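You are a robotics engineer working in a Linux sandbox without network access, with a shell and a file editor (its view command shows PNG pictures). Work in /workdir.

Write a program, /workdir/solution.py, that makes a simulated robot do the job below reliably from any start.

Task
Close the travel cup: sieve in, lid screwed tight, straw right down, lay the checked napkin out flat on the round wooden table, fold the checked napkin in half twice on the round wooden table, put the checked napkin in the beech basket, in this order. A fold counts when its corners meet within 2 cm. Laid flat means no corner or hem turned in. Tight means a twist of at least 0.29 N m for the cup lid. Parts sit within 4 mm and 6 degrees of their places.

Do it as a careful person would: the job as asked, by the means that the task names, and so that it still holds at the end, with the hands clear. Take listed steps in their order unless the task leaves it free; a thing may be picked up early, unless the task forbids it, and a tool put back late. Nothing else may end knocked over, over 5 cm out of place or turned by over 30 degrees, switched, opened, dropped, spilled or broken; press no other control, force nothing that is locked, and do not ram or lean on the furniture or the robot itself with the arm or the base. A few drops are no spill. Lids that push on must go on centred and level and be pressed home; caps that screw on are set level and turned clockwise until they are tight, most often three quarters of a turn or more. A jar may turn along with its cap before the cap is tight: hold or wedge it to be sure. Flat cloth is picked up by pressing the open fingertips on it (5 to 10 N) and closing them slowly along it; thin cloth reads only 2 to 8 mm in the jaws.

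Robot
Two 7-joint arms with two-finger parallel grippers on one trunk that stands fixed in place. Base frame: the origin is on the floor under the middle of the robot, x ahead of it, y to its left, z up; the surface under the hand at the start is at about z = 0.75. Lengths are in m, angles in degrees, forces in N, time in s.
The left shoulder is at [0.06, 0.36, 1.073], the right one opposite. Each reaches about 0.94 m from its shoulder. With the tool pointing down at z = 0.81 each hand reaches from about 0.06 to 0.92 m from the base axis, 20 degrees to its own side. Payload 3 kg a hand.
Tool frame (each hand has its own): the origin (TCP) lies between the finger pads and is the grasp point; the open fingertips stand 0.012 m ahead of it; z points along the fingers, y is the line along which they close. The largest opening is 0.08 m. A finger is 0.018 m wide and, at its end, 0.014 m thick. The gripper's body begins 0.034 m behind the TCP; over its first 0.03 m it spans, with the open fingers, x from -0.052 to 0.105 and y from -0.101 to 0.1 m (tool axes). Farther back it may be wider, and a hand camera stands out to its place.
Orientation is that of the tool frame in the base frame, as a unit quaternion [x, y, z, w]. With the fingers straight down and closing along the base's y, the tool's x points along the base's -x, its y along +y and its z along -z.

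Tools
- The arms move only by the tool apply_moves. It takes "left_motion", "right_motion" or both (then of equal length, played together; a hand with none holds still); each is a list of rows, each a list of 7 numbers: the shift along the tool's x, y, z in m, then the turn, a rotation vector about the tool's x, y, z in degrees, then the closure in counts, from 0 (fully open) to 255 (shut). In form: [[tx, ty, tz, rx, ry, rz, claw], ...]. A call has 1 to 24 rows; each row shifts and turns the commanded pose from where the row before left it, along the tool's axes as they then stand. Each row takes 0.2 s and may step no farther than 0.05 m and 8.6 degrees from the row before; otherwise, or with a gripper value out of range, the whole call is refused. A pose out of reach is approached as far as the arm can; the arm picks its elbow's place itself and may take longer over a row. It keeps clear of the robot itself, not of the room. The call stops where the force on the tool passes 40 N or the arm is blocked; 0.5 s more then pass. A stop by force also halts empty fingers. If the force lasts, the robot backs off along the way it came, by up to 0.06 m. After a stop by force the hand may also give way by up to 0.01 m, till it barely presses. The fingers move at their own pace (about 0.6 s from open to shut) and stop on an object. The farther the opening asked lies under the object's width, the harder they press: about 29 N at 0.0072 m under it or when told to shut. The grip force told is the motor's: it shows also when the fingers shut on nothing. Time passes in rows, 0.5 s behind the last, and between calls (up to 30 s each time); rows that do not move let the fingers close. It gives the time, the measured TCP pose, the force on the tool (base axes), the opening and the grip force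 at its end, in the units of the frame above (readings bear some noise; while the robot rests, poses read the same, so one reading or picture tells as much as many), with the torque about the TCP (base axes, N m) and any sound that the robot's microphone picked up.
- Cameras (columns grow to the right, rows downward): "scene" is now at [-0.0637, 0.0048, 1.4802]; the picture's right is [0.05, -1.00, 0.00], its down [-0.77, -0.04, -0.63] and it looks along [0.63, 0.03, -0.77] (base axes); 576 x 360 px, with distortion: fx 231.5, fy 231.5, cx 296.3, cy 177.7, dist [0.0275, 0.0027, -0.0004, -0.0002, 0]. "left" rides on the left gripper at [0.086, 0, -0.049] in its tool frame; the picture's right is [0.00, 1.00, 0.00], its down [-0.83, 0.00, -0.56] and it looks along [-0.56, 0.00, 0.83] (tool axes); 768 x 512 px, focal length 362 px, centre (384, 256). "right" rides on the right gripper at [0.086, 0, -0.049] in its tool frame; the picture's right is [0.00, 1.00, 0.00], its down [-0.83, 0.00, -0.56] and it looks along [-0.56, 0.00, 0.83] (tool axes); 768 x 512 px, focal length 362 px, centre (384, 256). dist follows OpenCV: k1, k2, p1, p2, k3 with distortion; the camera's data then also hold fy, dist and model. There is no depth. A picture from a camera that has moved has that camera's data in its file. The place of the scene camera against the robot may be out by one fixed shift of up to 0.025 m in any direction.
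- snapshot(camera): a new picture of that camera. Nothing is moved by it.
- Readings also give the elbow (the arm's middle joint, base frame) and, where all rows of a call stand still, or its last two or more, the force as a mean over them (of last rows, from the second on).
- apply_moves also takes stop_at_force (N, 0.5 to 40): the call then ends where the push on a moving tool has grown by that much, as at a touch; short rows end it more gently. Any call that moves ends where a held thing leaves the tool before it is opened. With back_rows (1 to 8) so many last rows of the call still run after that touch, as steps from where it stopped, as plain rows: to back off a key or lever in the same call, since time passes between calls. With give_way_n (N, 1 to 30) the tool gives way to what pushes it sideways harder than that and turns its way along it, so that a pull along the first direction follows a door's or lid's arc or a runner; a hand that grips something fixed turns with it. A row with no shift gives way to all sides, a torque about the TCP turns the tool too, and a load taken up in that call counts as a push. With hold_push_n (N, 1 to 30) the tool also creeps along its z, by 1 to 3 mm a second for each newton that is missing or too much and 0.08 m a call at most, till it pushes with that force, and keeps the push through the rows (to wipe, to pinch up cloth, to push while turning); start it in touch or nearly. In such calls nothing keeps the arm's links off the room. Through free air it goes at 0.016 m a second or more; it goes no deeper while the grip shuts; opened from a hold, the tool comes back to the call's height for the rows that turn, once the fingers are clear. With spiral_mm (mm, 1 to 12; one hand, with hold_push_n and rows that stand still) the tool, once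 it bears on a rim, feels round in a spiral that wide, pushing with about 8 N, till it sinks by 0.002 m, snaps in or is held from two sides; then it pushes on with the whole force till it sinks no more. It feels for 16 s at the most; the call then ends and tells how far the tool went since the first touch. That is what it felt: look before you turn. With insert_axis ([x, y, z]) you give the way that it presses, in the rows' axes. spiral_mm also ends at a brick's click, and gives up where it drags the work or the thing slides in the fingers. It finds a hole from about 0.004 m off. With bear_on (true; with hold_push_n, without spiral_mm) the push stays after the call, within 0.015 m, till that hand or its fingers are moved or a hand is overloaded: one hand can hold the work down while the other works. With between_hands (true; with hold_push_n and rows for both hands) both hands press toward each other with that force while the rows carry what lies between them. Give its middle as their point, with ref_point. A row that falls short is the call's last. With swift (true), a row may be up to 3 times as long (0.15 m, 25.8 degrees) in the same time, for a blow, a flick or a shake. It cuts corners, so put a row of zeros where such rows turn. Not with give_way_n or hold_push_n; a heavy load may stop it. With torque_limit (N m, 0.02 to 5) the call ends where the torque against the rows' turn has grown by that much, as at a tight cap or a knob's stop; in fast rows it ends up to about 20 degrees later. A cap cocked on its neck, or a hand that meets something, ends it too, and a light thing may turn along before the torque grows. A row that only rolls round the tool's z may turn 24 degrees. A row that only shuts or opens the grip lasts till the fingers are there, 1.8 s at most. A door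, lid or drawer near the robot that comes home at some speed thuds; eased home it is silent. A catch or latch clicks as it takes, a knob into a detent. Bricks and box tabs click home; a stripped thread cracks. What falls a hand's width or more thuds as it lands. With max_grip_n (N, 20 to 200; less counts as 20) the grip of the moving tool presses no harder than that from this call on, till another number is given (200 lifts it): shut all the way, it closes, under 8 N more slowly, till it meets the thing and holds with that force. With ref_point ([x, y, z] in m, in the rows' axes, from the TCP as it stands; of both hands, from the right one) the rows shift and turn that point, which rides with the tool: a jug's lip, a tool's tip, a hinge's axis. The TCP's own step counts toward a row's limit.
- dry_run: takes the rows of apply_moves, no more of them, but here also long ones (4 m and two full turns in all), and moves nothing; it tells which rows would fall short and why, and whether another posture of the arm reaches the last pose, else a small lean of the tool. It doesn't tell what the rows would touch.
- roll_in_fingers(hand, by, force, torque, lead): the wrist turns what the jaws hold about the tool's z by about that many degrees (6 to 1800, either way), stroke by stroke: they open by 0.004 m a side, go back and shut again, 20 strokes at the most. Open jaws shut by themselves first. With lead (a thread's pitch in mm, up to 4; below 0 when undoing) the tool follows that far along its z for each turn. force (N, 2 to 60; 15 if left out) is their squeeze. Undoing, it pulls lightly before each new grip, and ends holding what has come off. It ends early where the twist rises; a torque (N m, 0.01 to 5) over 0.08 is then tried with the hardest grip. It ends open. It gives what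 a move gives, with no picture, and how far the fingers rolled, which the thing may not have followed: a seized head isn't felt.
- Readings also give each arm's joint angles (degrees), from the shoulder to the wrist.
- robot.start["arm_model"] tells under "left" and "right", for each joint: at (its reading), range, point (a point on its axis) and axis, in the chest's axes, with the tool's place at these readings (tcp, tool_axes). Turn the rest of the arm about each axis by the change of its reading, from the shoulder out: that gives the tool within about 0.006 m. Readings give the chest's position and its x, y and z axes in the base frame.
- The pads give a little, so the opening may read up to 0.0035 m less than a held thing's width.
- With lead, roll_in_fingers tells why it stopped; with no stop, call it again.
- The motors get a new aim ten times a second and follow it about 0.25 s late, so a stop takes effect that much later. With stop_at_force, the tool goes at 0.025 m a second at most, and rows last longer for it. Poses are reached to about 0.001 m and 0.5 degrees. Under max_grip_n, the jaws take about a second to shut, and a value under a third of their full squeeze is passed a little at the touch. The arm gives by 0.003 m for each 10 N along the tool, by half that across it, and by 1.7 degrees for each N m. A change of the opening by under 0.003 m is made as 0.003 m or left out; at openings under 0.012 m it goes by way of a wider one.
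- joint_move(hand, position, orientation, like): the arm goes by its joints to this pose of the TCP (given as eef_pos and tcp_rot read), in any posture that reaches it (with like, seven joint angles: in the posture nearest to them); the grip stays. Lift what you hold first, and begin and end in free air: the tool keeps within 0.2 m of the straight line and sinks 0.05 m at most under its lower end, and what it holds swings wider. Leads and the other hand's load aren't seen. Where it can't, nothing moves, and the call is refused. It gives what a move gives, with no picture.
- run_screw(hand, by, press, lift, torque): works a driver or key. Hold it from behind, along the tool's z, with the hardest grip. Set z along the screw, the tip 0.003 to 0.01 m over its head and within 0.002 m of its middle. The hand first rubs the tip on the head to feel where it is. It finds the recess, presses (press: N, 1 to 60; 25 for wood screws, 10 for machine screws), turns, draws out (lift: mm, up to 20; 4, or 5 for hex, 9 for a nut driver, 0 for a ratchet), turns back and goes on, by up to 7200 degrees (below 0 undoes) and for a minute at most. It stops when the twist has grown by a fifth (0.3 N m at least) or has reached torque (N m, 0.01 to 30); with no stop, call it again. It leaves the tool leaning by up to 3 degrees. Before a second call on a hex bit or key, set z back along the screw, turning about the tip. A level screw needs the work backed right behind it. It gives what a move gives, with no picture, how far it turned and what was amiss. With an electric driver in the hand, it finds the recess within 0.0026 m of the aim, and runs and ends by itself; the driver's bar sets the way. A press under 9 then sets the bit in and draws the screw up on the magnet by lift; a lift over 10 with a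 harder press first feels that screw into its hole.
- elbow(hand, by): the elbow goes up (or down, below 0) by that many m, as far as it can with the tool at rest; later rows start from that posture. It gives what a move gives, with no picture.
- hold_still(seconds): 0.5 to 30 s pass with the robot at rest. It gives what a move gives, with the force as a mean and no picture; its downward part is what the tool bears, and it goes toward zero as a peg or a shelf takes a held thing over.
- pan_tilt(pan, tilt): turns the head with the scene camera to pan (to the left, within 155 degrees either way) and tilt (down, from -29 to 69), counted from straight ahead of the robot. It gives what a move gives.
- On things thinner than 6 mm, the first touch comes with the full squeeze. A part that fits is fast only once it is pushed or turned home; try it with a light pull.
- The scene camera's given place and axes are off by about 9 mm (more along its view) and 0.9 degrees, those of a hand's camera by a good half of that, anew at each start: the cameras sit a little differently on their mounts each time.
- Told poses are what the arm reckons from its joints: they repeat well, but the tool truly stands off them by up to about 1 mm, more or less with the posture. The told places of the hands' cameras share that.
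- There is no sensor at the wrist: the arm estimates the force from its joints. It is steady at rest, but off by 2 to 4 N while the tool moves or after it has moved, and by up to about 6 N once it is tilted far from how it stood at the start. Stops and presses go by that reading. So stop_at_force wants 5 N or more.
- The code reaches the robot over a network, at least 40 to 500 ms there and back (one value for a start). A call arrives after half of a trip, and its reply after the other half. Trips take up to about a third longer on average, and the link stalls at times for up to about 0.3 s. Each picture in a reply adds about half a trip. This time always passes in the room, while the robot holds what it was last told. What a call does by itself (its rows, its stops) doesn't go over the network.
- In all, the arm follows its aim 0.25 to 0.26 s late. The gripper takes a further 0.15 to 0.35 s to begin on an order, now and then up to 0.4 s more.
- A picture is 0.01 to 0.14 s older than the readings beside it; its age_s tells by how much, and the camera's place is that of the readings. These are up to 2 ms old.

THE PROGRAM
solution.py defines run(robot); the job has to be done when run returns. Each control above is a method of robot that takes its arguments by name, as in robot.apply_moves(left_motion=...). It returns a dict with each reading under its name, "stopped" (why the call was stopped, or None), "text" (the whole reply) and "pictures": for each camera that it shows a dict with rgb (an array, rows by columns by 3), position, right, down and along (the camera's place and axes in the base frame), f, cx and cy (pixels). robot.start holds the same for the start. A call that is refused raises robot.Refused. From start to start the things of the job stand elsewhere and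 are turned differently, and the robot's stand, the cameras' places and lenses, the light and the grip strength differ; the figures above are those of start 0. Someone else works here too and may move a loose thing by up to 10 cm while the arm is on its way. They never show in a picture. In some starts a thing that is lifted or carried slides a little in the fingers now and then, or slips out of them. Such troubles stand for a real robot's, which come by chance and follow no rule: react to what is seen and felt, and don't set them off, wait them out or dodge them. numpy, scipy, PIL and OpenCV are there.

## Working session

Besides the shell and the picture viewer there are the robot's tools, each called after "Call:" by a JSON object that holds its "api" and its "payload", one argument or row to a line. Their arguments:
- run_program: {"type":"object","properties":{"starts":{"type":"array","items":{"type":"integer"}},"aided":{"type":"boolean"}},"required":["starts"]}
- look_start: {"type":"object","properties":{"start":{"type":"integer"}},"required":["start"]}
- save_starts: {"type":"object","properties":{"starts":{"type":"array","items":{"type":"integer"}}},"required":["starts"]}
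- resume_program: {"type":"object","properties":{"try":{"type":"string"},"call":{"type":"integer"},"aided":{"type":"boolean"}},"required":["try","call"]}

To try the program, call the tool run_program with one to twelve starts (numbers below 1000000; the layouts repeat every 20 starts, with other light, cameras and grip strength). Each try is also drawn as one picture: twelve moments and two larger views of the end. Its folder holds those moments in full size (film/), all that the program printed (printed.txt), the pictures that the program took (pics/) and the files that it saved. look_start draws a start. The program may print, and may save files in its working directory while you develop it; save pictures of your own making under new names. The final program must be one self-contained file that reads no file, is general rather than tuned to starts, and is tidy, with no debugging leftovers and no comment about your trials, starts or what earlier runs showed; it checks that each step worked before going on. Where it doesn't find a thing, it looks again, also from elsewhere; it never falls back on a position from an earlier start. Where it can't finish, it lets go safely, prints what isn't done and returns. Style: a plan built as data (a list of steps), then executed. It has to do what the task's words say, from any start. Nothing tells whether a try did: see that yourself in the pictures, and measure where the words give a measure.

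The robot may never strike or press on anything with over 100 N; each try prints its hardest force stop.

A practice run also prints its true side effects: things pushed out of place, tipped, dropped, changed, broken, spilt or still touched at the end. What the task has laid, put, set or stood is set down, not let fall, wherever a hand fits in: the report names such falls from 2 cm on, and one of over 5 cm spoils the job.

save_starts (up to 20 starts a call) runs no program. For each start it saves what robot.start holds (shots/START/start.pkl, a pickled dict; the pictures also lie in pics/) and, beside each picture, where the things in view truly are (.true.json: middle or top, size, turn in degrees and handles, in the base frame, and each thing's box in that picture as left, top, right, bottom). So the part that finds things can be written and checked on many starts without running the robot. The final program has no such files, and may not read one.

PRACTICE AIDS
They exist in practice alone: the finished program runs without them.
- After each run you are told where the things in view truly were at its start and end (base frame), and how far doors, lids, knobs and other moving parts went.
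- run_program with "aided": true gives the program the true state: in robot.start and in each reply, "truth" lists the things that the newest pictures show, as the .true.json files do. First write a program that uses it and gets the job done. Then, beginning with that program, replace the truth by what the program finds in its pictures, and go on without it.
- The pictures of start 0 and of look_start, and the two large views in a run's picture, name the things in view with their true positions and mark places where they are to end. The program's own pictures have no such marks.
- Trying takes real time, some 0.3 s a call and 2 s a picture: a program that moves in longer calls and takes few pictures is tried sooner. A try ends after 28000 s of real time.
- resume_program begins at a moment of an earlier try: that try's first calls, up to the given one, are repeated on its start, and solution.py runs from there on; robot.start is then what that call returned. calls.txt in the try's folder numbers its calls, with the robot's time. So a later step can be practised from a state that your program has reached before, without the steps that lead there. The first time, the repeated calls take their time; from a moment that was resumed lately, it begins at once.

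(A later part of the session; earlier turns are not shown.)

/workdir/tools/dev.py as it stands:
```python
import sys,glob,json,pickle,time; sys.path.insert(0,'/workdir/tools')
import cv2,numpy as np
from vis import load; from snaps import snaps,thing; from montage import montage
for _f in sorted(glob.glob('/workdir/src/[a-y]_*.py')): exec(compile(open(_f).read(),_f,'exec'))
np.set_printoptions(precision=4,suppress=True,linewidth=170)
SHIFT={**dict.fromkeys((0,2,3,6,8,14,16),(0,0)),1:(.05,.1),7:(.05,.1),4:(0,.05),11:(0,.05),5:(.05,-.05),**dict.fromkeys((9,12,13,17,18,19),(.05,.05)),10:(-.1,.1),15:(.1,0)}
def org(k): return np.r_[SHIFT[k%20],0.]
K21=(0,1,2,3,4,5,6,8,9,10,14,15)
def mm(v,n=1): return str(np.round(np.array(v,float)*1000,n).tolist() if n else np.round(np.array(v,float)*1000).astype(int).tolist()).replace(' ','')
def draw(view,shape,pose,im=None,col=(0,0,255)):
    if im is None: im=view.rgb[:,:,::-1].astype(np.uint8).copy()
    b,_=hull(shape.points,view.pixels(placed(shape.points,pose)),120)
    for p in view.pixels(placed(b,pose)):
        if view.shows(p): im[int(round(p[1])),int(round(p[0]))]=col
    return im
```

```bash
cd /workdir; cat src/g_cup.py; cat tmp/x32.py; cat tools/build.sh
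```

```text
# ---------------------------------------------------------------- the cup's steps

# How far under its top a part is gripped, the opening before and the width after, the force, and the azimuth liked.
Grip = namedtuple("Grip", "depth opening width force azimuth")
GRIPS = {"sieve": Grip(-0.003, 0.07, 0.045, 20, 320), "lid": Grip(0.005, OPEN, 0.060, 200, 335),
         "straw": Grip(0.019, 0.04, 0.0074, 20, 270)}
SEATED = {"sieve": TRAY_FLOOR + 0.135, "lid": TRAY_FLOOR + 0.142, "straw": TRAY_FLOOR + 0.194}
CUP_WIDTH, CUP_WAIST, THREAD_PITCH = 0.052, TRAY_FLOOR + 0.064, 0.004
TIGHT = 0.5  # N m; what the task asks and the readings' error on top


class CupWork:
    """Puts the cup together with the right hand; the left one holds it against the turning and watches the straw."""

    def __init__(self, arms, scene):
        self.arms, self.scene = arms, scene
        self.held, self.taken_from, self.side, self.twist = None, None, None, 0.0

    # -- picking up

    def grasp(self, name):
        """The waypoint for gripping a part that keeps the hand clearest of the other things."""
        grip, obstacles = GRIPS[name], self.scene.obstacles(name, *(["block"] if name == "straw" else []))
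        place = self.scene.place(name) - grip.depth * UP

        best = (-np.inf, None)
        for lean, azimuth in itertools.product((0, -12, 12), range(105, 380, 5)):
            pose = reaching("right", place + 0.05 * UP, azimuth, spare=0.004, lean=lean * unit(azimuth))
            pose.update(to=place, jaws=grip.opening)
            room = min(clearance(obstacles, dict(pose, to=place + z * UP)) for z in np.arange(0, 0.2, 0.025))
            worth = min(room, 0.008) - 1e-5 * abs(azimuth - grip.azimuth) - 3e-4 * abs(lean)
            best = max(best, (worth, pose), key=lambda pair: pair[0])
        return best[1]

    def search(self, name):
        """Look for a part from farther off and from other sides."""
        for distance, azimuth, lean in ((0.30, 190, 0), (0.34, 280, 0), (0.45, 160, 20)):
            view = self.scene.view_from("right", looking_at(self.scene.place(name), distance, azimuth, lean))
            if self.scene.refind([view], name, 0.16):
                return
        raise Failed(f"the {name} is not to be seen standing")

    def hover(self, name):
        """Bring the open right hand over a part and see just where it stands."""
        scene = self.scene
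        for _ in range(4):
            before = scene.place(name)
            view = scene.view_from("right", dict(self.grasp(name), z=max(0.96, before[2] + 0.04)))
            if not scene.refind([view], name):
                self.search(name)
            elif length(scene.place(name) - before) < 0.012:
                for other in {"sieve", "lid", scene.in_cup[-1]} - {name, *scene.in_cup[:-1]}:
                    scene.refind([view], other, needed=0.85)
                return
        raise Failed(f"the {name} does not stay in one place")

    def expect(self, name):
        """Make sure that a part still stands where it was last seen."""
        view, place = self.scene.view("right"), self.scene.place(name)
        if name == "straw" and not view.shows(view.pixels(place)):
            found = trace([view], "straw shaft", place)
        else:
            found = find([view], name, place, 0.01, place[2])
        if found.support[0] < 0.5 or length((found.pose[:3] - place)[:2]) > 0.006:
            raise Failed(f"the {name} has moved")

    def holds(self, name):
        return abs(self.arms.width("right") - GRIPS[name].width) < 0.003

    def pick(self, name):
        arms = self.arms
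        self.hover(name)
        grasp = self.grasp(name)
        self.scene.travel("right", dict(grasp, z=self.scene.place(name)[2] + 0.025), dict(rows=2))
        self.expect(name)
        arms.go("right", grasp, dict(rows=2), stop_at_force=7)
        self.expect(name)
        arms.go("right", dict(jaws=0), max_grip_n=GRIPS[name].force)
        if not self.holds(name):
            raise Failed(f"the {name} does not sit right in the jaws")
        self.held, self.taken_from = name, grasp
        self.carry(dict(by=0.045 * UP), step=0.015)

    def carry(self, *way, **options):
        self.arms.go("right", *way, dict(rows=2), **options)
        if not self.holds(self.held):
            raise Failed(f"the {self.held} has slipped out")

    def lower(self, z, force=7):
        """Lower the right hand gently toward a height; returns whether it touched on the way."""
        stop = self.arms.feel({"right": [dict(z=z)]}, step=0.01, stop_at_force=force)
        if not self.holds(self.held):
            raise Failed(f"the {self.held} has slipped out")
        return bool(stop)

    def release(self):
        self.arms.go("right", dict(jaws=GRIPS[self.held].opening))
        self.held = None
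        self.arms.go("right", dict(z=max(0.97, self.arms.aim["right"][2] + 0.06)), dict(rows=2))

    # -- the sieve and the lid

    def seat(self, name):
        """Set a part on top of the cup."""
        arms, scene, base = self.arms, self.scene, self.scene.in_cup[-1]
        self.pick(name)
        aside = -0.06 * unit(self.taken_from["azimuth"])
        height, touches = 1.0, 0
        for _ in range(6):
            self.carry(dict(z=height), dict(to=at(scene.place(base) + aside, height)))
            view = scene.view("right")
            part, support = trace([view], name, arms.place("right") + GRIPS[name].depth * UP, 1.5)
            if support[0] < 0.55:
                break
            if length(part[3:5]) > 3.5:
                self.carry(dict(lean=arms.aim["right"][4:6] + (part[4], -part[3])))
                continue
            if not scene.refind([view], base, 0.15):
                height = 1.1
                continue
            hang = arms.place("right") - part[:3] + 0.0012 * (touches > 0) * unit(120 * touches)
            seat, height, touches = at(scene.place(base), SEATED[name]) + hang, 1.0, touches + 1
            self.carry(dict(to=seat + 0.06 * UP), dict(to=seat + 0.036 * UP))
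            if self.lower(seat[2] - 0.012) and arms.place("right")[2] < seat[2] + 0.007:
                scene.poses[name][:3] = seat - hang
                return self.release()
        raise Failed(f"the {name} does not go onto the cup")

    def is_seated(self, name):
        scene = self.scene
        if not scene.refind([view := scene.view("right")], name):
            return False
        found = trace([view], name, scene.place(name), 1.5)
        if length(found.pose[3:5]) > 5 or length((found.pose[:3] - scene.place("cup"))[:2]) > 0.008:
            return False
        scene.in_cup.append(name)
        return True

    def from_side(self, back, z=CUP_WAIST):
        """The waypoint of the left hand, lying level and facing the cup, that far back from it."""
        return dict(to=at(self.scene.place("cup") - back * unit(self.side), z), azimuth=self.side,
                    lean=90 * unit(self.side))

    def side_door(self):
        """The waypoint by which the left hand gets into and out of lying level."""
        return dict(to=at(self.scene.place("cup") + (-0.14, 0.26, 0), 1.0), azimuth=60, lean=85 * unit(60), jaws=OPEN)

    def hold_cup(self):
        """Take the cup by its waist with the left hand, while the right one watches it from above."""
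        arms, obstacles = self.arms, self.scene.obstacles("tray", *self.scene.in_cup)
        self.hover("lid")
        entering, room = self.side is None, {}
        for self.side in (-10, -25, -40, -55):
            room[self.side] = min(0.01, *(clearance(obstacles, self.from_side(back)) for back in (0, 0.04, 0.08)))
        self.side = max(room, key=room.get)
        arms.go("right", dict(to=at(self.scene.place("lid"), 0.96), azimuth=self.side + 360))
        arms.go("left", *[self.side_door()] * entering, self.from_side(0.15, 0.9))
        for back, options in ((0.11, {}), (0.06, {}), (0.0, dict(stop_at_force=7))):
            self.expect("lid")
            arms.go("left", self.from_side(back), **options)
        self.expect("lid")
        arms.go("left", dict(jaws=0), max_grip_n=200)
        if abs(arms.width("left") - CUP_WIDTH) > 0.004:
            raise Failed("the cup does not sit right in the jaws")
        self.scene.refind([self.scene.view("right")], "lid", 0.02)

    def leave_cup(self):
        """Open the left hand and draw it back to where it sees the lid's spout."""
        if self.side is not None and self.arms.place("left")[2] < 0.88:
            self.arms.go("left", dict(jaws=OPEN))
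            self.arms.go("left", dict(by=-0.08 * unit(self.side)), step=0.012)
            self.arms.go("left", dict(by=-0.06 * unit(self.side), z=0.935))

    def park_left(self):
        if self.side is not None:
            self.arms.go("left", dict(self.side_door(), z=1.02), PARK["left"])
            self.side = None

    def tighten(self):
        """Turn on by small steps and take the twist from both hands at rest; returns whether it is enough."""
        for _ in range(7):
            self.arms.feel({"right": [dict(turn=-0.7), dict(rows=3)]})
            self.twist = abs(self.arms.state["right_ft_torque"][2] - self.arms.state["left_ft_torque"][2]) / 2
            if self.twist >= TIGHT:
                return True
        return False

    def screw_lid(self):
        arms, stroke, self.twist = self.arms, 60, 0.0
        self.hold_cup()
        place, drop = self.scene.place("lid") - GRIPS["lid"].depth * UP, THREAD_PITCH * stroke / 360 * UP
        for turned in range(10):
            arms.go("right", dict(azimuth=self.side + 390, lean=LEVEL, jaws=OPEN))
            arms.go("right", dict(to=place - min(turned, 4) * drop))
            arms.go("right", dict(jaws=0), max_grip_n=200)
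            stop = arms.feel({"right": [dict(turn=-stroke, by=-drop)]}, turn=3, torque_limit=0.4)
            tight = stop and self.tighten()
            arms.go("right", dict(jaws=OPEN))
            if tight:
                break
        arms.go("right", dict(z=0.98))
        self.leave_cup()
        self.scene.poses["lid"][2] = SEATED["lid"] - 0.003

    def is_lid_tight(self):
        return self.twist >= TIGHT and self.scene.refind([self.scene.view("right")], "lid")

    # -- the straw

    def straw_tip(self, near):
        """Where the held straw's tip is, from both cameras, each set right by how it sees the lid."""
        scene, views = self.scene, {hand: self.scene.view(hand) for hand in HANDS}
        before = scene.place("lid")
        if not scene.refind([views["right"]], "lid"):
            raise Failed("the cup is not to be seen")
        if length(scene.place("lid") - before) > 0.012:
            return None
        for view in views.values():
            view.position = view.position + scene.place("lid") - trace([view], "lid", scene.place("lid")).pose[:3]
        places = np.vstack([grid(near + z * UP, 0.03, 0.0015) for z in np.arange(-0.014, 0.009, 0.002)])
        tip = straw_end(views.values(), places, normed(self.arms.place("right") - places))
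        found = fit(views.values(), SHAPES["straw tip"], np.r_[tip, 0, 0, 0], [0.003, 0.003, 0.003, 1, 1, 0])
        if found.support.min() < 0.5:
            raise Failed("the straw's tip is not to be seen")
        return found.pose[:3]

    def aim_straw(self, hang, gap):
        """Bring the straw upright with its tip that far over the spout; returns the way from the tip to the hand."""
        arms = self.arms
        for corrections in range(6):
            spout = self.scene.place("lid") + (LID_HEIGHT - LID_SKIRT) * UP
            if not corrections or tip is None:
                arms.move({"left": [self.from_side(0.14, 0.935), dict(rows=2)],
                           "right": [dict(to=spout + gap * UP + hang), dict(rows=2)]})
            tip = self.straw_tip(arms.place("right") - hang)
            if tip is None:
                continue
            hang, miss = arms.place("right") - tip, at(self.scene.place("lid"), spout[2] + gap) - tip
            if length(hang[:2]) > 0.007:
                self.carry(dict(lean=arms.aim["right"][4:6] + np.degrees(hang[:2] / hang[2]), by=miss - at(hang)))
                hang = length(hang) * UP
            elif length(miss[:2]) > 0.0007 + 0.0002 * corrections:
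                self.carry(dict(by=miss))
            else:
                return hang
        raise Failed("the straw cannot be brought over the spout")

    def insert_straw(self):
        arms, scene, gap = self.arms, self.scene, 0.024
        self.pick("straw")
        hang, away = (STRAW_LENGTH - GRIPS["straw"].depth) * UP, at(scene.place("straw") - scene.place("lid"))
        spout = scene.place("lid")[2] + LID_HEIGHT - LID_SKIRT
        self.carry(dict(to=at(scene.place("lid") + 0.07 * normed(away), spout + gap) + hang), step=0.025)
        for _ in range(4):
            hang = self.aim_straw(hang, gap)
            bottom = SEATED["straw"] - STRAW_LENGTH + hang[2]
            if not self.lower(spout - 0.012 + hang[2], 5):
                self.expect("lid")
                if self.lower(bottom - 0.012, 8) and arms.place("right")[2] < bottom + 0.006:
                    scene.poses["straw"][:3] = at(scene.place("lid"), SEATED["straw"])
                    return self.release()
            self.carry(dict(z=spout + gap + hang[2]), step=0.015)
        raise Failed("the straw does not go down")

    def is_straw_down(self):
        found = find([self.scene.view("right")], "straw", self.scene.place("lid"), 0.03, SEATED["straw"])
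        if found.support[0] < 0.6 or length((found.pose[:3] - self.scene.place("lid"))[:2]) > 0.005:
            return False
        self.scene.in_cup.append("straw")
        self.park_left()
        return True

    def let_go(self):
        """Put a held part back where it came from and clear the hands."""
        arms, high = self.arms, 1.1 if self.held == "straw" else 1.0
        if self.held and self.holds(self.held):
            home = dict(self.taken_from, jaws=0)
            arms.go("right", dict(z=high), dict(home, to=at(home["to"], high)), dict(home, by=0.05 * UP))
            arms.feel({"right": [dict(home, by=-0.003 * UP)]}, stop_at_force=7)
        self.held = None
        arms.feel({"right": [dict(jaws=OPEN), dict(rows=3), dict(z=max(arms.aim["right"][2], 0.98))]})
        self.leave_cup()
# pinch span, push; turn; end push, tilt; stack push, tilt
V={0:(.06,12,-1,14,1.5,12,2),2:(.045,12,-1,12,2,12,2),3:(.07,12,-1,16,1,16,1),6:(.06,12,-1,16,1,16,1),8:(.045,9,-1,12,2,12,2),14:(.06,12,1,16,1,16,1),
   1:(.06,12,-1,14,1.5,12,2),4:(.07,12,-1,12,2,12,2),5:(.06,12,-1,14,1.5,14,1.5),9:(.045,12,-1,16,1,16,1),10:(.06,12,-1,14,1.5,14,1.5),15:(.06,12,-1,14,1.5,14,1.5)}
def tweak(plan,spy,arms,scene,cup,n,sid):
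    n.PINCH_SPAN,n.PINCH_PUSH,n.TURN,n.END_PUSH,n.END_TILT,n.STACK_PUSH,n.STACK_TILT=V[sid]
    def pat():
        d=unit(n.stow_azimuth); K=scene.place('basket'); az=n.stow_azimuth+90*n.stow_side
        p=reaching('right',at(K-0.035*d,TOUCH+0.009),az,np.cross(d,UP),0.004); n.land({'right':dict(p,jaws=0.004,lean=p['lean']-8*d)},6)
        arms.feel({'right':[dict(jaws=OPEN,by=-0.038*d+0.001*UP,lean=p['lean']-3*d,rows=10),dict(rows=2)]},hold_push_n=6); scene.view('right'); arms.go('right',dict(by=0.06*UP,rows=3))
    return plan+[Step('pat the napkin in the basket',pat,n.is_stowed,n.let_go,1)]
def run(robot): practise(robot,tweak,skip=SKIP)
SKIP=()
#!/bin/bash
# build.sh [experiment file] : solution.py from src parts (+ practice wrapper and experiment)
cd /workdir
if [ -n "$1" ]; then cat src/[a-y]_*.py src/z_practice.py $1 > solution.py; else cat src/[a-y]_*.py > solution.py; fi
python3 -m py_compile solution.py && wc -l solution.py
```

```bash
cd /workdir; cat src/b_vision.py src/c_things.py; cat tools/smoke.py
```

```text
# ---------------------------------------------------------------- pictures

# The middles of the open fingers' pads in the tool's axes, and the right one's outline in pixel rows and columns.
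PAD_PLACES = np.array([[-0.0005, -0.044, 0.0027], [-0.0005, 0.044, 0.0027]])
PAD_OUTLINE = np.array([[-46, -23], [-46, 20], [14, 53], [52, 23], [52, -10], [-3, -31], [-25, -32]])


class View:
    """A picture with its camera.

    `mount` is the camera's shift and turn from where it is said to be; `fingers` are convex bodies in front of it.
    """

    def __init__(self, picture, mount=np.zeros(6), fingers=()):
        self.picture, self.fingers = picture, list(fingers)
        self.rgb = np.asarray(picture["rgb"])
        self.f, self.middle = picture["f"], np.array([picture["cx"], picture["cy"]]) - 0.5
        told = np.stack([picture["right"], picture["down"], picture["along"]], 1)
        self.position = picture["position"] + told @ mount[:3]
        self.axes = told @ Rotation.from_rotvec(mount[3:]).as_matrix()
        self.shades = {}

    def pixels(self, points):
        local = (points - self.position) @ self.axes
        return self.middle + self.f * local[..., :2] / np.maximum(local[..., 2:], 0.01)

    def rays(self, pixels):
        flat = (pixels - self.middle) / self.f
        return normed(np.concatenate([flat, np.ones_like(flat[..., :1])], -1) @ self.axes.T)

    def points(self, pixels, z):
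        """Where the rays of these pixels pass the height z."""
        rays = self.rays(pixels)
        return self.position + rays * (z - self.position[2]) / np.minimum(rays[..., 2:], -0.01)

    def shows(self, pixels, others=()):
        """Which pixels lie in the picture and are hidden neither by the fingers nor by the other convex bodies."""
        clear = np.zeros(self.rgb.shape[:2], np.uint8)
        clear[3:-3, 3:-3] = 1
        for body in self.fingers + list(others):
            if ((body - self.position) @ self.axes[:, 2] > 0.01).all():
                cv2.fillConvexPoly(clear, cv2.convexHull(self.pixels(body).astype(np.int32)), 0)
        columns, rows = np.moveaxis(np.clip(np.rint(pixels), 0, np.array(clear.shape[::-1]) - 1).astype(int), -1, 0)
        return clear[rows, columns] > 0

    def shade(self, colour):
        if colour not in self.shades:
            smooth = cv2.GaussianBlur(np.float32(self.rgb), (0, 0), 0.7)
            self.shades[colour] = colour(*np.moveaxis(smooth + 6, 2, 0))
        return self.shades[colour]

    def read(self, colour, pixels):
        pixels = pixels.astype(np.float32)
        return cv2.remap(self.shade(colour), pixels[..., 0], pixels[..., 1], cv2.INTER_LINEAR,
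                         borderMode=cv2.BORDER_REPLICATE)


def dark(r, g, b):
    return -0.4 * np.log(r + g + b)


def light(r, g, b):
    return -dark(r, g, b)


def teal(r, g, b):
    return (np.minimum(g, 1.1 * b) - r - np.abs(g - b)) / (r + g + b)


def yellow(r, g, b):
    return (2 * np.minimum(r, g) - b - np.maximum(r, g)) / (r + g + b)


def orange(r, g, b):
    return (np.min([r - g, g - 0.6 * b, 2.5 * r - 3.5 * g], 0) - b) / (r + g + b)


def grey(r, g, b):
    return (np.minimum(b, g) - np.maximum(r, g)) / (r + g + b)


def green(r, g, b):
    return (g - np.maximum(r, b)) / (r + g + b)


def pale(r, g, b):
    return (2 * g - r - b) / (r + g + b)


def grid(centre, reach, step):
    """A level square of points round the centre; rows run along x and columns along y."""
    marks = np.arange(-reach, reach + step / 2, step)
    return centre + np.stack(np.meshgrid(marks, marks, [0.0], indexing="ij"), -1)[:, :, 0]


def feature_tracks(views):
    """Features that several views share, as (view number, track number, pixel) arrays."""
    sift = cv2.SIFT_create(2500, contrastThreshold=0.008, edgeThreshold=20)
    pixels, looks = [], []
    for view in views:
        keys, described = sift.detectAndCompute(view.rgb.mean(2).astype(np.uint8), None)
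        pixels.append(np.array([key.pt for key in keys]) - 0.25)
        looks.append(np.sqrt(described / described.sum(1, keepdims=True)))
    first = np.cumsum([0] + [len(p) for p in pixels])
    links = []
    for i, j in itertools.combinations(range(len(views)), 2):
        pairs = np.array([(best.queryIdx, best.trainIdx) for best, other in cv2.BFMatcher().knnMatch(
            looks[i], looks[j], k=2) if best.distance < 0.8 * other.distance], int).reshape(-1, 2)
        a, b = pixels[i][pairs[:, 0]], pixels[j][pairs[:, 1]]
        p, q, base = views[i].rays(a), views[j].rays(b), views[j].position - views[i].position
        n, m = np.cross(base, p), np.cross(base, q)
        coplanar = np.abs((n * q).sum(1)) < 0.05 * np.hypot(length(n), length(m))
        ahead = (n * np.cross(p, q)).sum(1) > 0
        links.append(pairs[coplanar & ahead & (length(a - b) > 5)] + [first[i], first[j]])
    links = np.vstack(links)
    track = connected_components(coo_matrix((np.ones(len(links)), links.T), (first[-1],) * 2), directed=False)[1]
    seen_in = np.repeat(np.arange(len(views)), np.diff(first))
    members = np.bincount(track)
    distinct = np.bincount(np.unique(track * len(views) + seen_in) // len(views))
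    keep = ((members >= 2) & (members == distinct))[track]
    return seen_in[keep], np.unique(track[keep], return_inverse=True)[1], np.vstack(pixels)[keep]


def nearest_points(origins, rays, group):
    """For each group of rays, the point that lies nearest to them all."""
    across = np.eye(3) - rays[:, :, None] * rays[:, None, :]
    sums = np.zeros((group.max() + 1, 3, 3)) + 1e-9 * np.eye(3)
    pulls = np.zeros((group.max() + 1, 3))
    np.add.at(sums, group, across)
    np.add.at(pulls, group, np.einsum("nij,nj->ni", across, origins))
    return np.linalg.solve(sums, pulls[..., None])[..., 0]


def edge_slopes(shade, contrast):
    """The direction in which a shade falls at each cell, cut short where it falls only a little."""
    slopes = np.array(np.gradient(cv2.GaussianBlur(shade, (0, 0), 1.0)))
    return -slopes / (np.hypot(*slopes) + contrast / 3)


def best_outline(slopes, outlines):
    """Which of the convex outlines, given in cells about their middle, lies best on edges, and at which cell."""
    size, best = int(max(length(outline).max() for outline in outlines)) + 2, (-np.inf, 0, None)
    for index, outline in enumerate(outlines):
        rim, normals = hull(outline, outline, 8 * size)
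        score = 0
        for axis in (0, 1):
            kernel = np.zeros((2 * size + 1,) * 2, np.float32)
            np.add.at(kernel, tuple(np.rint(rim).astype(int).T + size), normals[:, axis] / len(rim))
            score = score + cv2.filter2D(np.float32(slopes[axis]), -1, kernel, borderType=cv2.BORDER_CONSTANT)
        if score.max() > best[0]:
            best = (score.max(), index, np.unravel_index(score.argmax(), score.shape))
    return best[1:]


def pad_pixels(views, pads):
    """Where the pads of the open fingers show in a hand camera's pictures."""
    still = View(dict(views[0].picture, rgb=np.median([view.rgb for view in views], 0)))
    slopes, found = edge_slopes(still.shade(dark), 0.03), []
    for column, row in still.pixels(pads).astype(int):
        outline = PAD_OUTLINE * (1, np.sign(column - still.middle[0]))
        window = slopes[:, row - 120:, column - 140:column + 140]
        _, cell = best_outline(window, [scale * outline for scale in np.arange(0.76, 1.3, 0.02)])
        found.append((column - 140 + cell[1], row - 120 + cell[0]))
    return np.array(found)


def calibrate(views, pads):
    """The mount of a hand camera that makes its views of the room agree, and how many features bear it out.

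    `pads` are the places of the hand's finger pads at the first view.
    """
    seen_in, track, pixels = feature_tracks(views)
    origins = np.array([view.position for view in views])[seen_in]
    axes = np.array([view.axes for view in views])[seen_in]
    flat = (pixels - views[0].middle) / views[0].f
    local, pads_seen = normed(np.c_[flat, np.ones(len(flat))]), pad_pixels(views, pads)

    def misses(mount, keep):
        origin = origins[keep] + axes[keep] @ mount[:3]
        turned = axes[keep] @ Rotation.from_rotvec(mount[3:]).as_matrix()
        points = nearest_points(origin, np.einsum("nij,nj->ni", turned, local[keep]), track[keep])
        seen = np.einsum("nji,nj->ni", turned, points[track[keep]] - origin)
        return views[0].f * (seen[:, :2] / seen[:, 2:] - flat[keep])

    def near_misses(mount):
        return np.r_[(View(views[0].picture, mount).pixels(pads) - pads_seen).ravel(), mount / likely]

    likely = np.repeat([0.005, 0.01], 3)
    mount = least_squares(near_misses, np.zeros(6), x_scale=likely).x
    for gate in (20, 4, 2):
        worst = np.zeros(track.max() + 1)
        np.maximum.at(worst, track, length(misses(mount, track >= 0)))
        keep = worst[track] < gate
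        mount = least_squares(lambda x: np.r_[misses(x, keep).ravel(), np.tile(near_misses(x), 100) / 10], mount,
                              loss="cauchy", f_scale=gate / 4, x_scale=likely, max_nfev=15).x
    return mount, keep.sum()


Shape = namedtuple("Shape", "points colour contrast step samples", defaults=(0.03, 0.001, 160))
Fit = namedtuple("Fit", "pose support")


def match(views, shape, centre, reach, turns=(0,)):
    """The pose near `centre`, at its height, where the shape's outline agrees best with the views' edges."""
    ground = grid(centre, reach + length(shape.points[:, :2]).max(), shape.step)
    slopes, cover = 0, 0.7
    for view in views:
        pixels = view.pixels(ground)
        shown = view.shows(pixels)
        slopes, cover = slopes + shown * edge_slopes(view.read(shape.colour, pixels), shape.contrast), cover + shown
    outlines = [placed(shape.points, [0, 0, 0, 0, 0, turn])[:, :2] / shape.step for turn in turns]
    index, cell = best_outline(slopes / cover, outlines)
    return np.r_[ground[cell], 0, 0, turns[index]]


def outline_edges(view, shape, pose, reach):
    """Body points on the shape's outline in a view, their normals, the edges found there and their strength."""
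    below = placed(shape.points, pose) - view.position
    body, outward = hull(shape.points, below[:, :2] / np.maximum(-below[:, 2:], 0.005), shape.samples)
    points = placed(body, pose)
    pixels = view.pixels(points)
    along = view.pixels(points + 1e-4 * outward @ [[0, 1, 0], [-1, 0, 0]]) - pixels
    normals = normed(along @ [[0, 1], [-1, 0]])
    offsets = np.arange(-reach - 1, reach + 1.1, 0.25)
    profile = view.read(shape.colour, pixels[:, None] + offsets[:, None] * normals[:, None])
    fall = ndimage.gaussian_filter1d(profile[:, :-8] - profile[:, 8:], 2, axis=1)
    peak = (fall * np.exp(-0.5 * (offsets[4:-4] / reach) ** 2)).argmax(1)
    strength = fall[np.arange(len(peak)), peak] / shape.contrast
    shown = view.shows(pixels)
    return body[shown], normals[shown], (pixels + offsets[4:-4][peak, None] * normals)[shown], strength[shown]


def fit(views, shape, pose, slack, reaches=(8, 4, 2)):
    """Draw the shape's outline onto the views' edges; `slack` is how far each number of the pose may be off.

    The support is, for each view, the share of its visible outline that lies on a clear edge.
    """
    guess, slack = np.array(pose, float), np.array(slack, float)
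    change = np.zeros(6)

    def misses(change, edges):
        return [((view.pixels(placed(body, guess + slack * change)) - found) * normals).sum(1)
                for view, (body, normals, found, _) in zip(views, edges)]

    for reach in reaches:
        edges = [outline_edges(view, shape, guess + slack * change, reach) for view in views]
        clear = np.concatenate([edge[3] > 1 for edge in edges])
        change = least_squares(lambda x: np.r_[np.concatenate(misses(x, edges))[clear] / reach * 4, x],
                               change, loss="cauchy", max_nfev=12).x
    support = [np.sum((np.abs(miss) < 1.2) & (edge[3] > 1)) / max(len(miss), 40)
               for miss, edge in zip(misses(change, edges), edges)]
    return Fit(guess + slack * change, np.array(support))


# ---------------------------------------------------------------- the rigid things

TRAY_FLOOR = TABLE + 0.004
TABLE_RADIUS = 0.505
CUP_HEIGHT, SIEVE_HEIGHT, LID_SKIRT, LID_HEIGHT, STRAW_LENGTH = 0.120, 0.039, 0.030, 0.040, 0.190

# The pose of a thing is that of the middle of its rim or top.
SHAPES = {
    "cup": Shape(circles((0.0237, 0.0)), dark),
    "sieve": Shape(circles((0.0193, 0.0)), dark),
    "lid": Shape(circles((0.0305, 0.0), (0.0305, -LID_SKIRT)), yellow, 0.02),
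    "straw": Shape(circles((0.0027, 0.0), count=24), dark, 0.03, 0.0004, 60),
    "straw shaft": Shape(circles((0.004, 0.0), (0.004, -0.05), count=24), orange),
    "straw tip": Shape(circles((0.004, 0.0), (0.004, 0.025), count=24), orange),
    "tray": Shape(np.vstack([rectangle(0.202, 0.182, 0.01), rectangle(0.198, 0.178, 0.01) - 0.011 * UP]),
                  grey, 0.03, 0.002),
    "basket": Shape(np.vstack([rectangle(0.232, 0.232, 0.02), rectangle(0.227, 0.227, 0.02) - 0.038 * UP]),
                    pale, 0.015, 0.002),
    "table": Shape(circles((TABLE_RADIUS, 0.0), count=240), light, 0.02, 0.004, 900),
}
STANDING = {"cup": TRAY_FLOOR + CUP_HEIGHT, "sieve": TRAY_FLOOR + SIEVE_HEIGHT, "lid": TRAY_FLOOR + LID_SKIRT,
            "straw": TRAY_FLOOR + STRAW_LENGTH, "tray": TABLE + 0.011, "basket": TABLE + 0.038, "table": TABLE}
TURNS = {"tray": range(-90, 90, 3), "basket": range(-45, 45, 3)}


def straw_end(views, places, inward):
    """Which of these places is an end of the straw, if it runs from there in the given directions."""
    votes = 0
    for view, run in itertools.product(views, np.r_[-0.022:-0.005:0.004, 0.002:0.03:0.005, 0.03:0.14:0.015]):
        pixels = view.pixels(places + run * inward)
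        votes = votes + np.sign(run) * view.shows(pixels) * np.clip(view.read(orange, pixels), 0, 0.1)
    return places[np.unravel_index(votes.argmax(), votes.shape)]


def find(views, name, near, reach, z=None):
    """The fit of a thing that stands upright within `reach` of a place, with its top at z."""
    shape, centre = SHAPES[name], at(near, STANDING[name] if z is None else z)
    if name == "straw":
        centre, reach = straw_end(views, grid(centre, reach, 0.002), -UP), 0.016
    pose = match(views, shape, centre, reach, TURNS.get(name, (0,)))
    reaches = (3, 2) if name == "straw" else (8, 4, 2)
    return fit(views, shape, pose, [0.005, 0.005, 0, 0, 0, 3 * (name in TURNS)], reaches)


def trace(views, name, place, tilt=0.0):
    """The fit of a thing that should be close to a place; its size in the pictures tells its distance."""
    return fit(views, SHAPES[name], np.r_[place, 0, 0, 0], [0.003, 0.003, 0.004, tilt, tilt, 0], (16, 8, 4, 2))


def blob(view, colour, level, z):
    """Where the biggest patch of a colour lies within the arms' reach, if there is one."""
    ground = grid(at((0.6, 0.0), z), 0.7, 0.005)
    pixels = view.pixels(ground)
    patch = view.shows(pixels) & (view.read(colour, pixels) > level) & (length(ground[..., :2]) < 1.0)
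    labels, count = ndimage.label(ndimage.binary_dilation(patch, iterations=3))
    sizes = ndimage.sum(patch, labels, range(1, count + 1))
    return ground[patch & (labels == 1 + sizes.argmax())].mean(0) if count and sizes.max() > 20 else None

"""smoke test: kinematic fake robot with a flat rendered table; napkin state from the calling step"""
import sys,os,pickle,json,traceback,time; sys.path.insert(0,'/workdir/tools')
import numpy as np,cv2
from fake import Fake; from vis import load; from snaps import snaps
from scipy.spatial.transform import Rotation as Rot
os.makedirs('/workdir/tmp/dry',exist_ok=True); os.chdir('/workdir/tmp/dry'); os.system('rm -f log.txt snaps.jsonl')
G={}; exec(compile(open('/workdir/solution.py').read(),'solution.py','exec'),G)
k=int(sys.argv[1]); O=np.r_[G['SHIFT'][k],0]; S=snaps(f'/workdir/runs/021_start{k}')
mount=pickle.load(open('/workdir/tmp/cal021b.pkl','rb'))
real=lambda cam,tag:[load(s['file']) for s in S if s['cam']==cam and s['tag']==tag]
class F(Fake):
    near={}; rect=None; draped=1e9
    def __init__(s,k):
        super().__init__(k); s.q={'right':real('right','cal')+real('right','draped')+[real('right','')[0]]*2+real('right','')[1:],'left':real('left','cal')*2}; s.worst=1
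    def apply_moves(s,**kw):
        for h in('left','right'):
            if h+'_motion' in kw:
                p=np.array(s.st[h+'_eef_pos']); R=Rot.from_quat(s.st[h+'_tcp_rot'])
                for r in kw[h+'_motion']:
                    p=p+R.apply(r[:3]); R=R*Rot.from_rotvec(r[3:6],degrees=True); f=R.as_matrix()[:,2]; w=p-0.207*f-G['SHOULDER'][h]
                    sp=min(0.719-np.hypot(w@f,np.linalg.norm(np.cross(w,f))-0.088),np.hypot(w@f,np.linalg.norm(np.cross(w,f))-0.088)-0.21)
                    if sp<0.0: print('\nREACH',h,round(sp,3),np.round(p-O,3),[x.name for x in traceback.extract_stack()[-8:-1]]); break
                    sc=G.get('SC')
                    if sc and 'block' in sc.poses and (step:=[x.name for x in traceback.extract_stack()]) :
                        q=((sc.obstacles()-p)@R.as_matrix())[:,None]; B=G['hand_boxes'](0.08*(1-r[6]/255)); c=np.linalg.norm(np.maximum(np.maximum(B[:,0::2]-q,q-B[:,1::2]),0),axis=2).min()
                        key=h[0]+':'+'<'.join(x for x in step[::-1] if x not in('apply_moves','call','feel','move','go','each','practise','run','<module>','sl','dr','do','execute'))
                        if c<min(0.014,s.near.get(key,(1,))[0]): s.near[key]=(round(float(c),4),G['mm'](p-O))
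        return super().apply_moves(**kw)
    def snapshot(s,camera):
        names=[f.name for f in traceback.extract_stack()]; fr={f.f_code.co_name:f for f,_ in traceback.walk_stack(None)}
        if camera=='scene': return dict(pictures={camera:load(f'/workdir/shots/{k}/pics/000_scene.png')})
        if 'survey' in names: return dict(pictures={camera:s.q[camera].pop(0)})
        if 'flatten' in names and s.st['time']<s.draped: return dict(pictures={camera:real('right','')[0 if 'look' in names else -1]})
        n=fr.get('look',fr.get('fold_twice',fr.get('stow',fr.get('is_stowed',fr.get('pat'))))).f_locals; n=n.get('self') or n['n']
        if 'flatten' in names: s.rect=(n.lane(-0.02),.33,.33,0)
        if 'is_flat' in names: s.rect=(n.lane(0),.33,.33,0)
        if 'fold_once' in names: s.rect=(n.lane(-fr['fold_once'].f_locals['back']),.33,.33,0)
        if 'is_folded_once' in names: s.rect=(n.lane(-0.095),.168,.33,0)
        if 'fold_twice' in names and 'look' in names: s.rect=(s.slid,.33,.168,n.fold_azimuth)
        if 'fold_twice' in names and 'look' not in names: s.rect=(s.slid+(0.0825-fr['fold_twice'].f_locals['drag'])*G['unit'](n.fold_azimuth),.165,.165,n.fold_azimuth)
        p=np.array(s.st[camera+'_eef_pos']); R=Rot.from_quat(s.st[camera+'_tcp_rot']).as_matrix()
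        c=dict(position=p+R@[0.086,0,-0.049],right=R[:,1],down=R@[-0.827,0,-0.5622],along=R@[-0.5622,0,0.827],f=362.5,cx=384.,cy=256.,rgb=np.zeros((512,768,3)))
        v=G['View'](c,n.scene.mounts[camera]); px=np.stack(np.meshgrid(np.arange(768.),np.arange(512.)),-1); im=np.zeros((512,768,3),np.uint8)+np.uint8([180,115,85])
        P=v.points(px,.751)-s.rect[0]; a=P@G['unit'](s.rect[3])+s.rect[1]/2; b=P@G['unit'](s.rect[3]+90)+s.rect[2]/2; m=(a>0)&(a<s.rect[1])&(b>0)&(b<s.rect[2])
        im[m]=(215,220,205); im[m&(a%.033<.0225)&(b%.033<.0225)]=(85,160,100)
        P=np.abs(v.points(px,.788)-O-(.651,-.656,0)); im[(P[...,0]<.116)&(P[...,1]<.116)]=(230,190,120); c['rgb']=im
        return dict(pictures={camera:c})
f=F(k); slide=G['NapkinWork'].slide
def sl(self,*a): slide(self,*a); f.slid=G['at'](self.arms.place('right'),.751)
G['NapkinWork'].slide=sl; drape=G['NapkinWork'].drape
def dr(self): drape(self); f.draped=0
G['NapkinWork'].drape=dr
bodies=G['Arms'].bodies; view=G['Scene'].view
def vw(self,hand):
    v=view(self,hand); G['SC']=self
    if 'block' in self.poses:
        for n,z in(('sieve',.889),('lid',.893),('straw',.948)): self.poses[n][:3]=G['at'](self.place('cup'),z)
    if np.linalg.norm(v.position-self.arms.place(hand)-self.arms.axes(hand)@[0.086,0,-0.049])>0.018: v.fingers=[]
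    return v
G['Scene'].view=vw
G['SKIP']=('sieve','lid','straw'); t=time.time(); G['run'](f); print('\nrobot time',round(f.st['time']),'cpu',round(time.time()-t))
for k_,v_ in f.near.items(): print('NEAR',k_,v_)
```

```bash
cd /workdir; cat tmp/x33.py; cat tmp/an32.py | head -50; cat tmp/nc1.py | head -30; cut -c1-260 runs/033_start10/log.txt | head -50
```

```text
def run(robot):
    sid=IDS.get(robot.start['left_eef_pos'][0],0); spy=Spy(robot,sid); arms=Arms(spy); sc=Scene(arms); O=spy.O; n=NapkinWork(arms,sc)
    for k,p in dict(table=(.833,-.381,.75),tray=(.656,-.101,.761),basket=(.651,-.656,.788),cup=(.611,-.141,.874),sieve=(.708,-.143,.793),lid=(.611,-.054,.784),straw=(.711,-.056,.944)).items(): sc.note(k,np.r_[p+O,0,0,0])
    n.centre=np.array((.549,-.365,.75))+O
    def dry(tag,ways):
        P=arms.paths(ways,0.06,20); r=robot.dry_run(**{h+'_motion':list(map(arms.row,p,p[1:]))[:24] for h,p in P.items()})
        log('DRY',tag,len(next(iter(P.values())))-1,' '.join(l for l in r['text'].split('\n'))[:420])
    def jm(way,like):
        try:
            arms.state=spy.joint_move(hand='right',position=list(map(float,way['to'])),orientation=Rotation.from_matrix(tool_axes(way['azimuth'],way['lean'])).as_quat().tolist(),like=like); arms.aim['right']=arms.measured('right')
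        except robot.Refused as e: log('REFUSED',str(e)[:200])
    try:
        ob=sc.obstacles(); ob=ob[length((ob-n.centre)[:,:2])<.3]; ob=ob[ob[:,2]<.91]
        c=best_choice(lambda c:n.fold_cost(n.lane(c[0],c[1]),c[2],c[3],ob),[(-0.04,0.06),(-0.09,0.09),(-12,12),(0,0.2)]); log('choice',np.round(c,3))
        az=c[2]; near=n.lane(c[0],c[1])-HALF*unit(az); St=n.fold_stages(near,az,c[3]); half=HALF/2-.013
        first=lambda z,sp:{h:dict(reaching(h,w['to'],w['azimuth'],None,.004,w['lean']),jaws=OPEN) for h,w in side_by_side(near+.036*unit(az),z,az,half,0,sp).items()}
        n.keep_left_clear(); look=dict(looking_at(n.lane(0),.42,180,24,10),jaws=OPEN); sc.travel('right',within_reach('right',look))
        rest=arms.waypoint(arms.aim['left'])
        for like in(None,[-20,20,10,158,-30,8,-75],[-60,25,38,155,-70,15,-46],[-85,36,55,155,-85,30,-41]):
            log('LIKE',like)
            if like is None: sc.travel('right',first(.85,0)['right'])
            else: jm(first(.87,0)['right'],like); arms.feel({'right':[first(.85,0)['right']]})
            arms.feel({'left':[dict(first(.85,8)['left'],by=.06*unit(90))]})
            for sp in(0,4,8): dry(f'splay{sp}',by_hand(first(.85,sp),first(TOUCH,sp),*St[1:5]))
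            arms.feel({'left':[dict(by=.12*unit(110)+.05*UP)]})
        arms.feel({'left':[rest]})
        for e,side,S in((45,-1,(.366,-.651)),(45,1,(.366,-.651)),(25,-1,(.34,-.60)),(25,1,(.34,-.60))):
            P=at(np.array(S)+O[:2],.76); log('T5',e,side)
            sc.travel('right',dict(to=P+.17*UP+.08*unit(e),azimuth=e+90*side,lean=LEVEL,jaws=OPEN))
            arms.feel({'right':[dict(to=P+.1*UP-.02*unit(e),lean=47*unit(e))]})
            dry('down',{'right':[dict(z=.735),dict(by=.04*unit(e)),dict(z=.785),dict(to=P+.25*UP+.08*unit(e),lean=LEVEL)]})
            if e==45: spy.snapshot('right')
            arms.feel({'right':[dict(to=P+.2*UP+.08*unit(e),lean=LEVEL)]})
        sc.view_from('right',looking_at(np.array((.25,-.62,.74)),.36,200,0,5))
    except Exception: log(traceback.format_exc())
import sys; sys.path.insert(0,"/workdir/tools")
from dev import *
def views_of(S,cam,tag,mount=np.zeros(6)):
    out=[]
    for s in S:
        if s['cam']==cam and s['tag'].startswith(tag): out.append(mk(s,mount))
    return out
def mk(s,mount):
    cam=s['cam']; R=Rotation.from_quat(s[cam+'_tcp_rot']).as_matrix()
    corners=[list(itertools.product(*b.reshape(3,2))) for b in hand_boxes(s[cam+'_width'])]
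    return View(load(s['file']),mount,(np.array(s[cam+'_eef_pos'])+np.array(corners)@R.T)[-4:])
def state(run,k,key,which=0):
    fs=sorted(glob.glob(f'/workdir/runs/{run}_start{k}/state_{key}_*.pkl'),key=lambda f:int(f.split('_')[-1][:-4])); return pickle.load(open(fs[which],'rb'))
def tri(views):
    seen_in,track,pixels=feature_tracks(views)
    o=np.array([v.position for v in views])[seen_in]; r=np.array([views[i].rays(p) for i,p in zip(seen_in,pixels)])
    P=nearest_points(o,r,track); n=np.bincount(track)
    err=np.array([length(views[i].pixels(P[t])-p) for i,t,p in zip(seen_in,track,pixels)])
    worst=np.zeros(len(P)); np.maximum.at(worst,track,err)
    return P[worst<1.5],n[worst<1.5]
if __name__=='__main__':
  for k in K21:
    S=snaps(f'/workdir/runs/032_start{k}'); st=state('032',k,'sieve')['scene']; O=org(k)
    line=f'{k:2d}'
    for cam in('right','left'):
        m=st['mounts'][cam]; V=views_of(S,cam,'calib',m); P,n=tri(V)
        z=P[:,2]; t=np.abs(z-.75)<.012
        line+=f' | {cam[0]} {mm(m[:3])} {np.round(np.degrees(m[3:]),2)} n{len(P)} table{t.sum()} z{1000*(np.median(z[t])-.75):.1f}'
    print(line,'cup',mm(st['poses']['cup'][:2]-O[:2]-[.611,-.141]),'sv',mm(st['poses']['sieve'][:2]-O[:2]-[.708,-.143]))
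import sys; sys.path.insert(0,"/workdir/tmp")
from an32b import *
M=pickle.load(open('/workdir/tmp/mounts32.pkl','rb')); ims=[]
def nap(k,s,run='032',z=TABLE+.001,M=M,key='flat'):
    sc=Scene(None); sc.__dict__.update(state(run,k,key)['scene']); v=mk(s,M[k,s['cam']] if M else sc.mounts[s['cam']]); t=thing(s,'checked napkin')
    return Napkin(v,np.array(t['centre']),sc.bodies().values(),z),np.array(t['own_corners'])
if __name__=='__main__':
  for k in K21:
    s=[s for s in snaps(f'/workdir/runs/032_start{k}') if s['tag'].startswith('look<flatten')][1]; n,T=nap(k,s)
    print(k,mm(T[2]-org(k),0),[('ABCD'[length(T-c.tip).argmin()],round(1000*length((T-c.tip)[:,:2]).min()),round(c.inward),int(c.white_hems),round(c.doubt,2)) for c in n.corners()[:5]])
    g=grid(at(T[2]+(.01,.03,0),.751),.075,.0004); px=n.view.pixels(g).astype(np.float32); ims.append(cv2.remap(n.view.rgb,px[...,0],px[...,1],cv2.INTER_CUBIC)[:,:,::-1])
  cv2.imwrite('tmp/m.png',np.vstack([np.hstack(ims[i:i+4]) for i in(0,4,8)]))
choice [ 0.031 -0.045  0.027  0.021]
#1 t4 travel<_run_code<_run_module_as_main r[606,-364,1090] F[1,-1,2] T-0.09 w0.0801 g0 q[6,-2,4,115,4,90,9] 
LIKE None
#2 t8 travel<_run_code<_run_module_as_main r[452,-480,850] F[0,2,2] T0.14 w0.0801 g0 q[6,-12,-12,172,-7,24,-89] 
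#3 t12 _run_code<_run_module_as_main l[452,-279,850] F[-2,-1,-2] T-0.18 w0.0801 g0 q[37,30,23,118,-15,28,-20] 
DRY splay0 10 left hand would fall short: row 1 (row 1: the arm would meet the other arm; short by 0.008 m and 1.0 degrees; another posture of the arm reaches the last pose) right hand would fall short: row 3 (row 3: the arm would meet the robot's body; short 
DRY splay4 10 left hand would fall short: row 2 (row 2: the arm would meet the other arm; short by 0.033 m and 0.0 degrees; another posture of the arm reaches the last pose)
DRY splay8 10 left hand would fall short: row 2 (row 2: the arm would meet the other arm; short by 0.012 m and 0.0 degrees; another posture of the arm reaches the last pose)
#4 t14 _run_code<_run_module_as_main l[410,-168,900] F[-1,-2,0] T-0.04 w0.0801 g0 q[25,7,34,143,1,24,-33] 
LIKE [-20, 20, 10, 158, -30, 8, -75]
#5 t16 jm<_run_code<_run_module_as_main r[451,-479,870] F[-1,-1,0] T-0.07 w0.0801 g0 q[-5,-17,1,172,1,29,-94] 
#6 t16 _run_code<_run_module_as_main r[451,-480,850] F[0,1,2] T0.01 w0.0801 g0 q[-5,-12,1,172,0,24,-94] 
#7 t18 _run_code<_run_module_as_main l[451,-280,850] F[-2,-1,0] T-0.09 w0.0801 g0 q[37,30,24,118,-16,28,-19] 
DRY splay0 10 left hand would fall short: row 1, 2 (row 1: the arm would meet the other arm; short by 0.018 m and 2.0 degrees; another posture of the arm reaches the last pose)
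DRY splay4 10 left hand would fall short: row 1, 2 (row 1: the arm would meet the other arm; short by 0.008 m and 0.0 degrees; another posture of the arm reaches the last pose)
DRY splay8 10 left hand would fall short: row 2 (row 2: the arm would meet the other arm; short by 0.022 m and 0.0 degrees; another posture of the arm reaches the last pose)
#8 t20 _run_code<_run_module_as_main l[411,-168,900] F[-2,0,1] T-0.08 w0.0801 g0 q[23,7,35,143,1,24,-32] 
LIKE [-60, 25, 38, 155, -70, 15, -46]
REFUSED it found no way there; nothing moved
#9 t20 _run_code<_run_module_as_main r[451,-480,850] F[-2,1,2] T-0.12 w0.0801 g0 q[-5,-12,1,172,0,24,-94] 
#10 t22 _run_code<_run_module_as_main l[451,-281,850] F[-2,0,-2] T-0.14 w0.0801 g0 q[36,30,25,118,-17,28,-18] 
DRY splay0 10 left hand would fall short: row 1, 2 (row 1: the arm would meet the other arm; short by 0.018 m and 2.0 degrees; another posture of the arm reaches the last pose)
DRY splay4 10 left hand would fall short: row 1, 2 (row 1: the arm would meet the other arm; short by 0.008 m and 0.0 degrees; another posture of the arm reaches the last pose)
DRY splay8 10 left hand would fall short: row 2 (row 2: the arm would meet the other arm; short by 0.022 m and 0.0 degrees; another posture of the arm reaches the last pose)
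#11 t24 _run_code<_run_module_as_main l[411,-168,899] F[-2,0,-1] T-0.17 w0.0801 g0 q[22,7,37,143,0,24,-32] 
LIKE [-85, 36, 55, 155, -85, 30, -41]
REFUSED it found no way there; nothing moved
#12 t24 _run_code<_run_module_as_main r[451,-480,850] F[0,0,0] T-0.08 w0.0801 g0 q[-5,-12,1,172,0,24,-94] 
#13 t26 _run_code<_run_module_as_main l[451,-281,850] F[-1,0,1] T-0.15 w0.0801 g0 q[35,30,26,118,-18,29,-18] 
DRY splay0 10 left hand would fall short: row 1, 2 (row 1: the arm would meet the other arm; short by 0.018 m and 2.0 degrees; another posture of the arm reaches the last pose)
DRY splay4 10 left hand would fall short: row 1, 2 (row 1: the arm would meet the other arm; short by 0.008 m and 0.0 degrees; another posture of the arm reaches the last pose)
DRY splay8 10 left hand would fall short: row 2 (row 2: the arm would meet the other arm; short by 0.022 m and 0.0 degrees; another posture of the arm reaches the last pose)
#14 t27 _run_code<_run_module_as_main l[410,-167,899] F[0,0,0] T-0.13 w0.0801 g0 q[20,7,38,143,0,24,-32] 
#15 t31 _run_code<_run_module_as_main l[613,166,1076] F[-1,-1,-1] T-0.06 w0.0801 g0 q[-9,-16,19,134,6,61,7] 
T5 45 -1
#16 t33 travel<_run_code<_run_module_as_main r[422,-594,930] F[0,1,0] T0.01 w0.0801 g0 q[-1,-36,-33,172,-28,43,-142] 
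#17 t35 _run_code<_run_module_as_main r[387,-630,896] F[0,2,0] T-0.06 w0.0801 g0 q[6,-54,-79,174,-49,42,-154]  right hand out of reach, approached as far as the arm can: row 4 (row 4: the arm would meet the robot's body; short by 0.02 m and 8.0 degrees)
DRY down 9 right hand would fall short: row 1, 2, 3, 4, 5, 6, 7 (row 1: the arm would meet the robot's body; short by 0.054 m and 0.0 degrees; another posture of the arm reaches the last pose)
#18 PIC right _run_code<_run_module_as_main
#19 t36 _run_code<_run_module_as_main r[422,-594,960] F[-2,-1,0] T-0.05 w0.0801 g0 q[13,-50,-48,169,-42,58,-131] 
T5 45 1
#20 t42 travel<_run_code<_run_module_as_main r[423,-595,930] F[-2,1,3] T-0.03 w0.0801 g0 q[-17,-32,-13,173,-11,40,25] 
#21 t42 travel<_run_code<_run_module_as_main r[423,-595,930] F[-2,1,3] T-0.01 w0.0801 g0 q[-17,-32,-13,173,-11,40,25] 
#22 t45 _run_code<_run_module_as_main r[351,-665,860] F[-1,0,-1] T-0.03 w0.0801 g0 q[-74,-4,6,164,53,58,-68] 
DRY down 9 every row is in reach
#23 PIC right _run_code<_run_module_as_main
#24 t47 _run_code<_run_module_as_main r[423,-594,960] F[-1,0,-1] T0.13 w0.0801 g0 q[-62,-46,42,169,36,55,-8] 
T5 25 -1
#25 t52 travel<_run_code<_run_module_as_main r[413,-566,930] F[0,1,2] T-0.01 w0.0801 g0 q[-32,-34,12,173,10,47,-145] 
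#26 t55 _run_code<_run_module_as_main r[321,-607,860] F[0,-3,0] T0.2 w0.0801 g0 q[-33,-13,-36,171,34,55,-209] 
```

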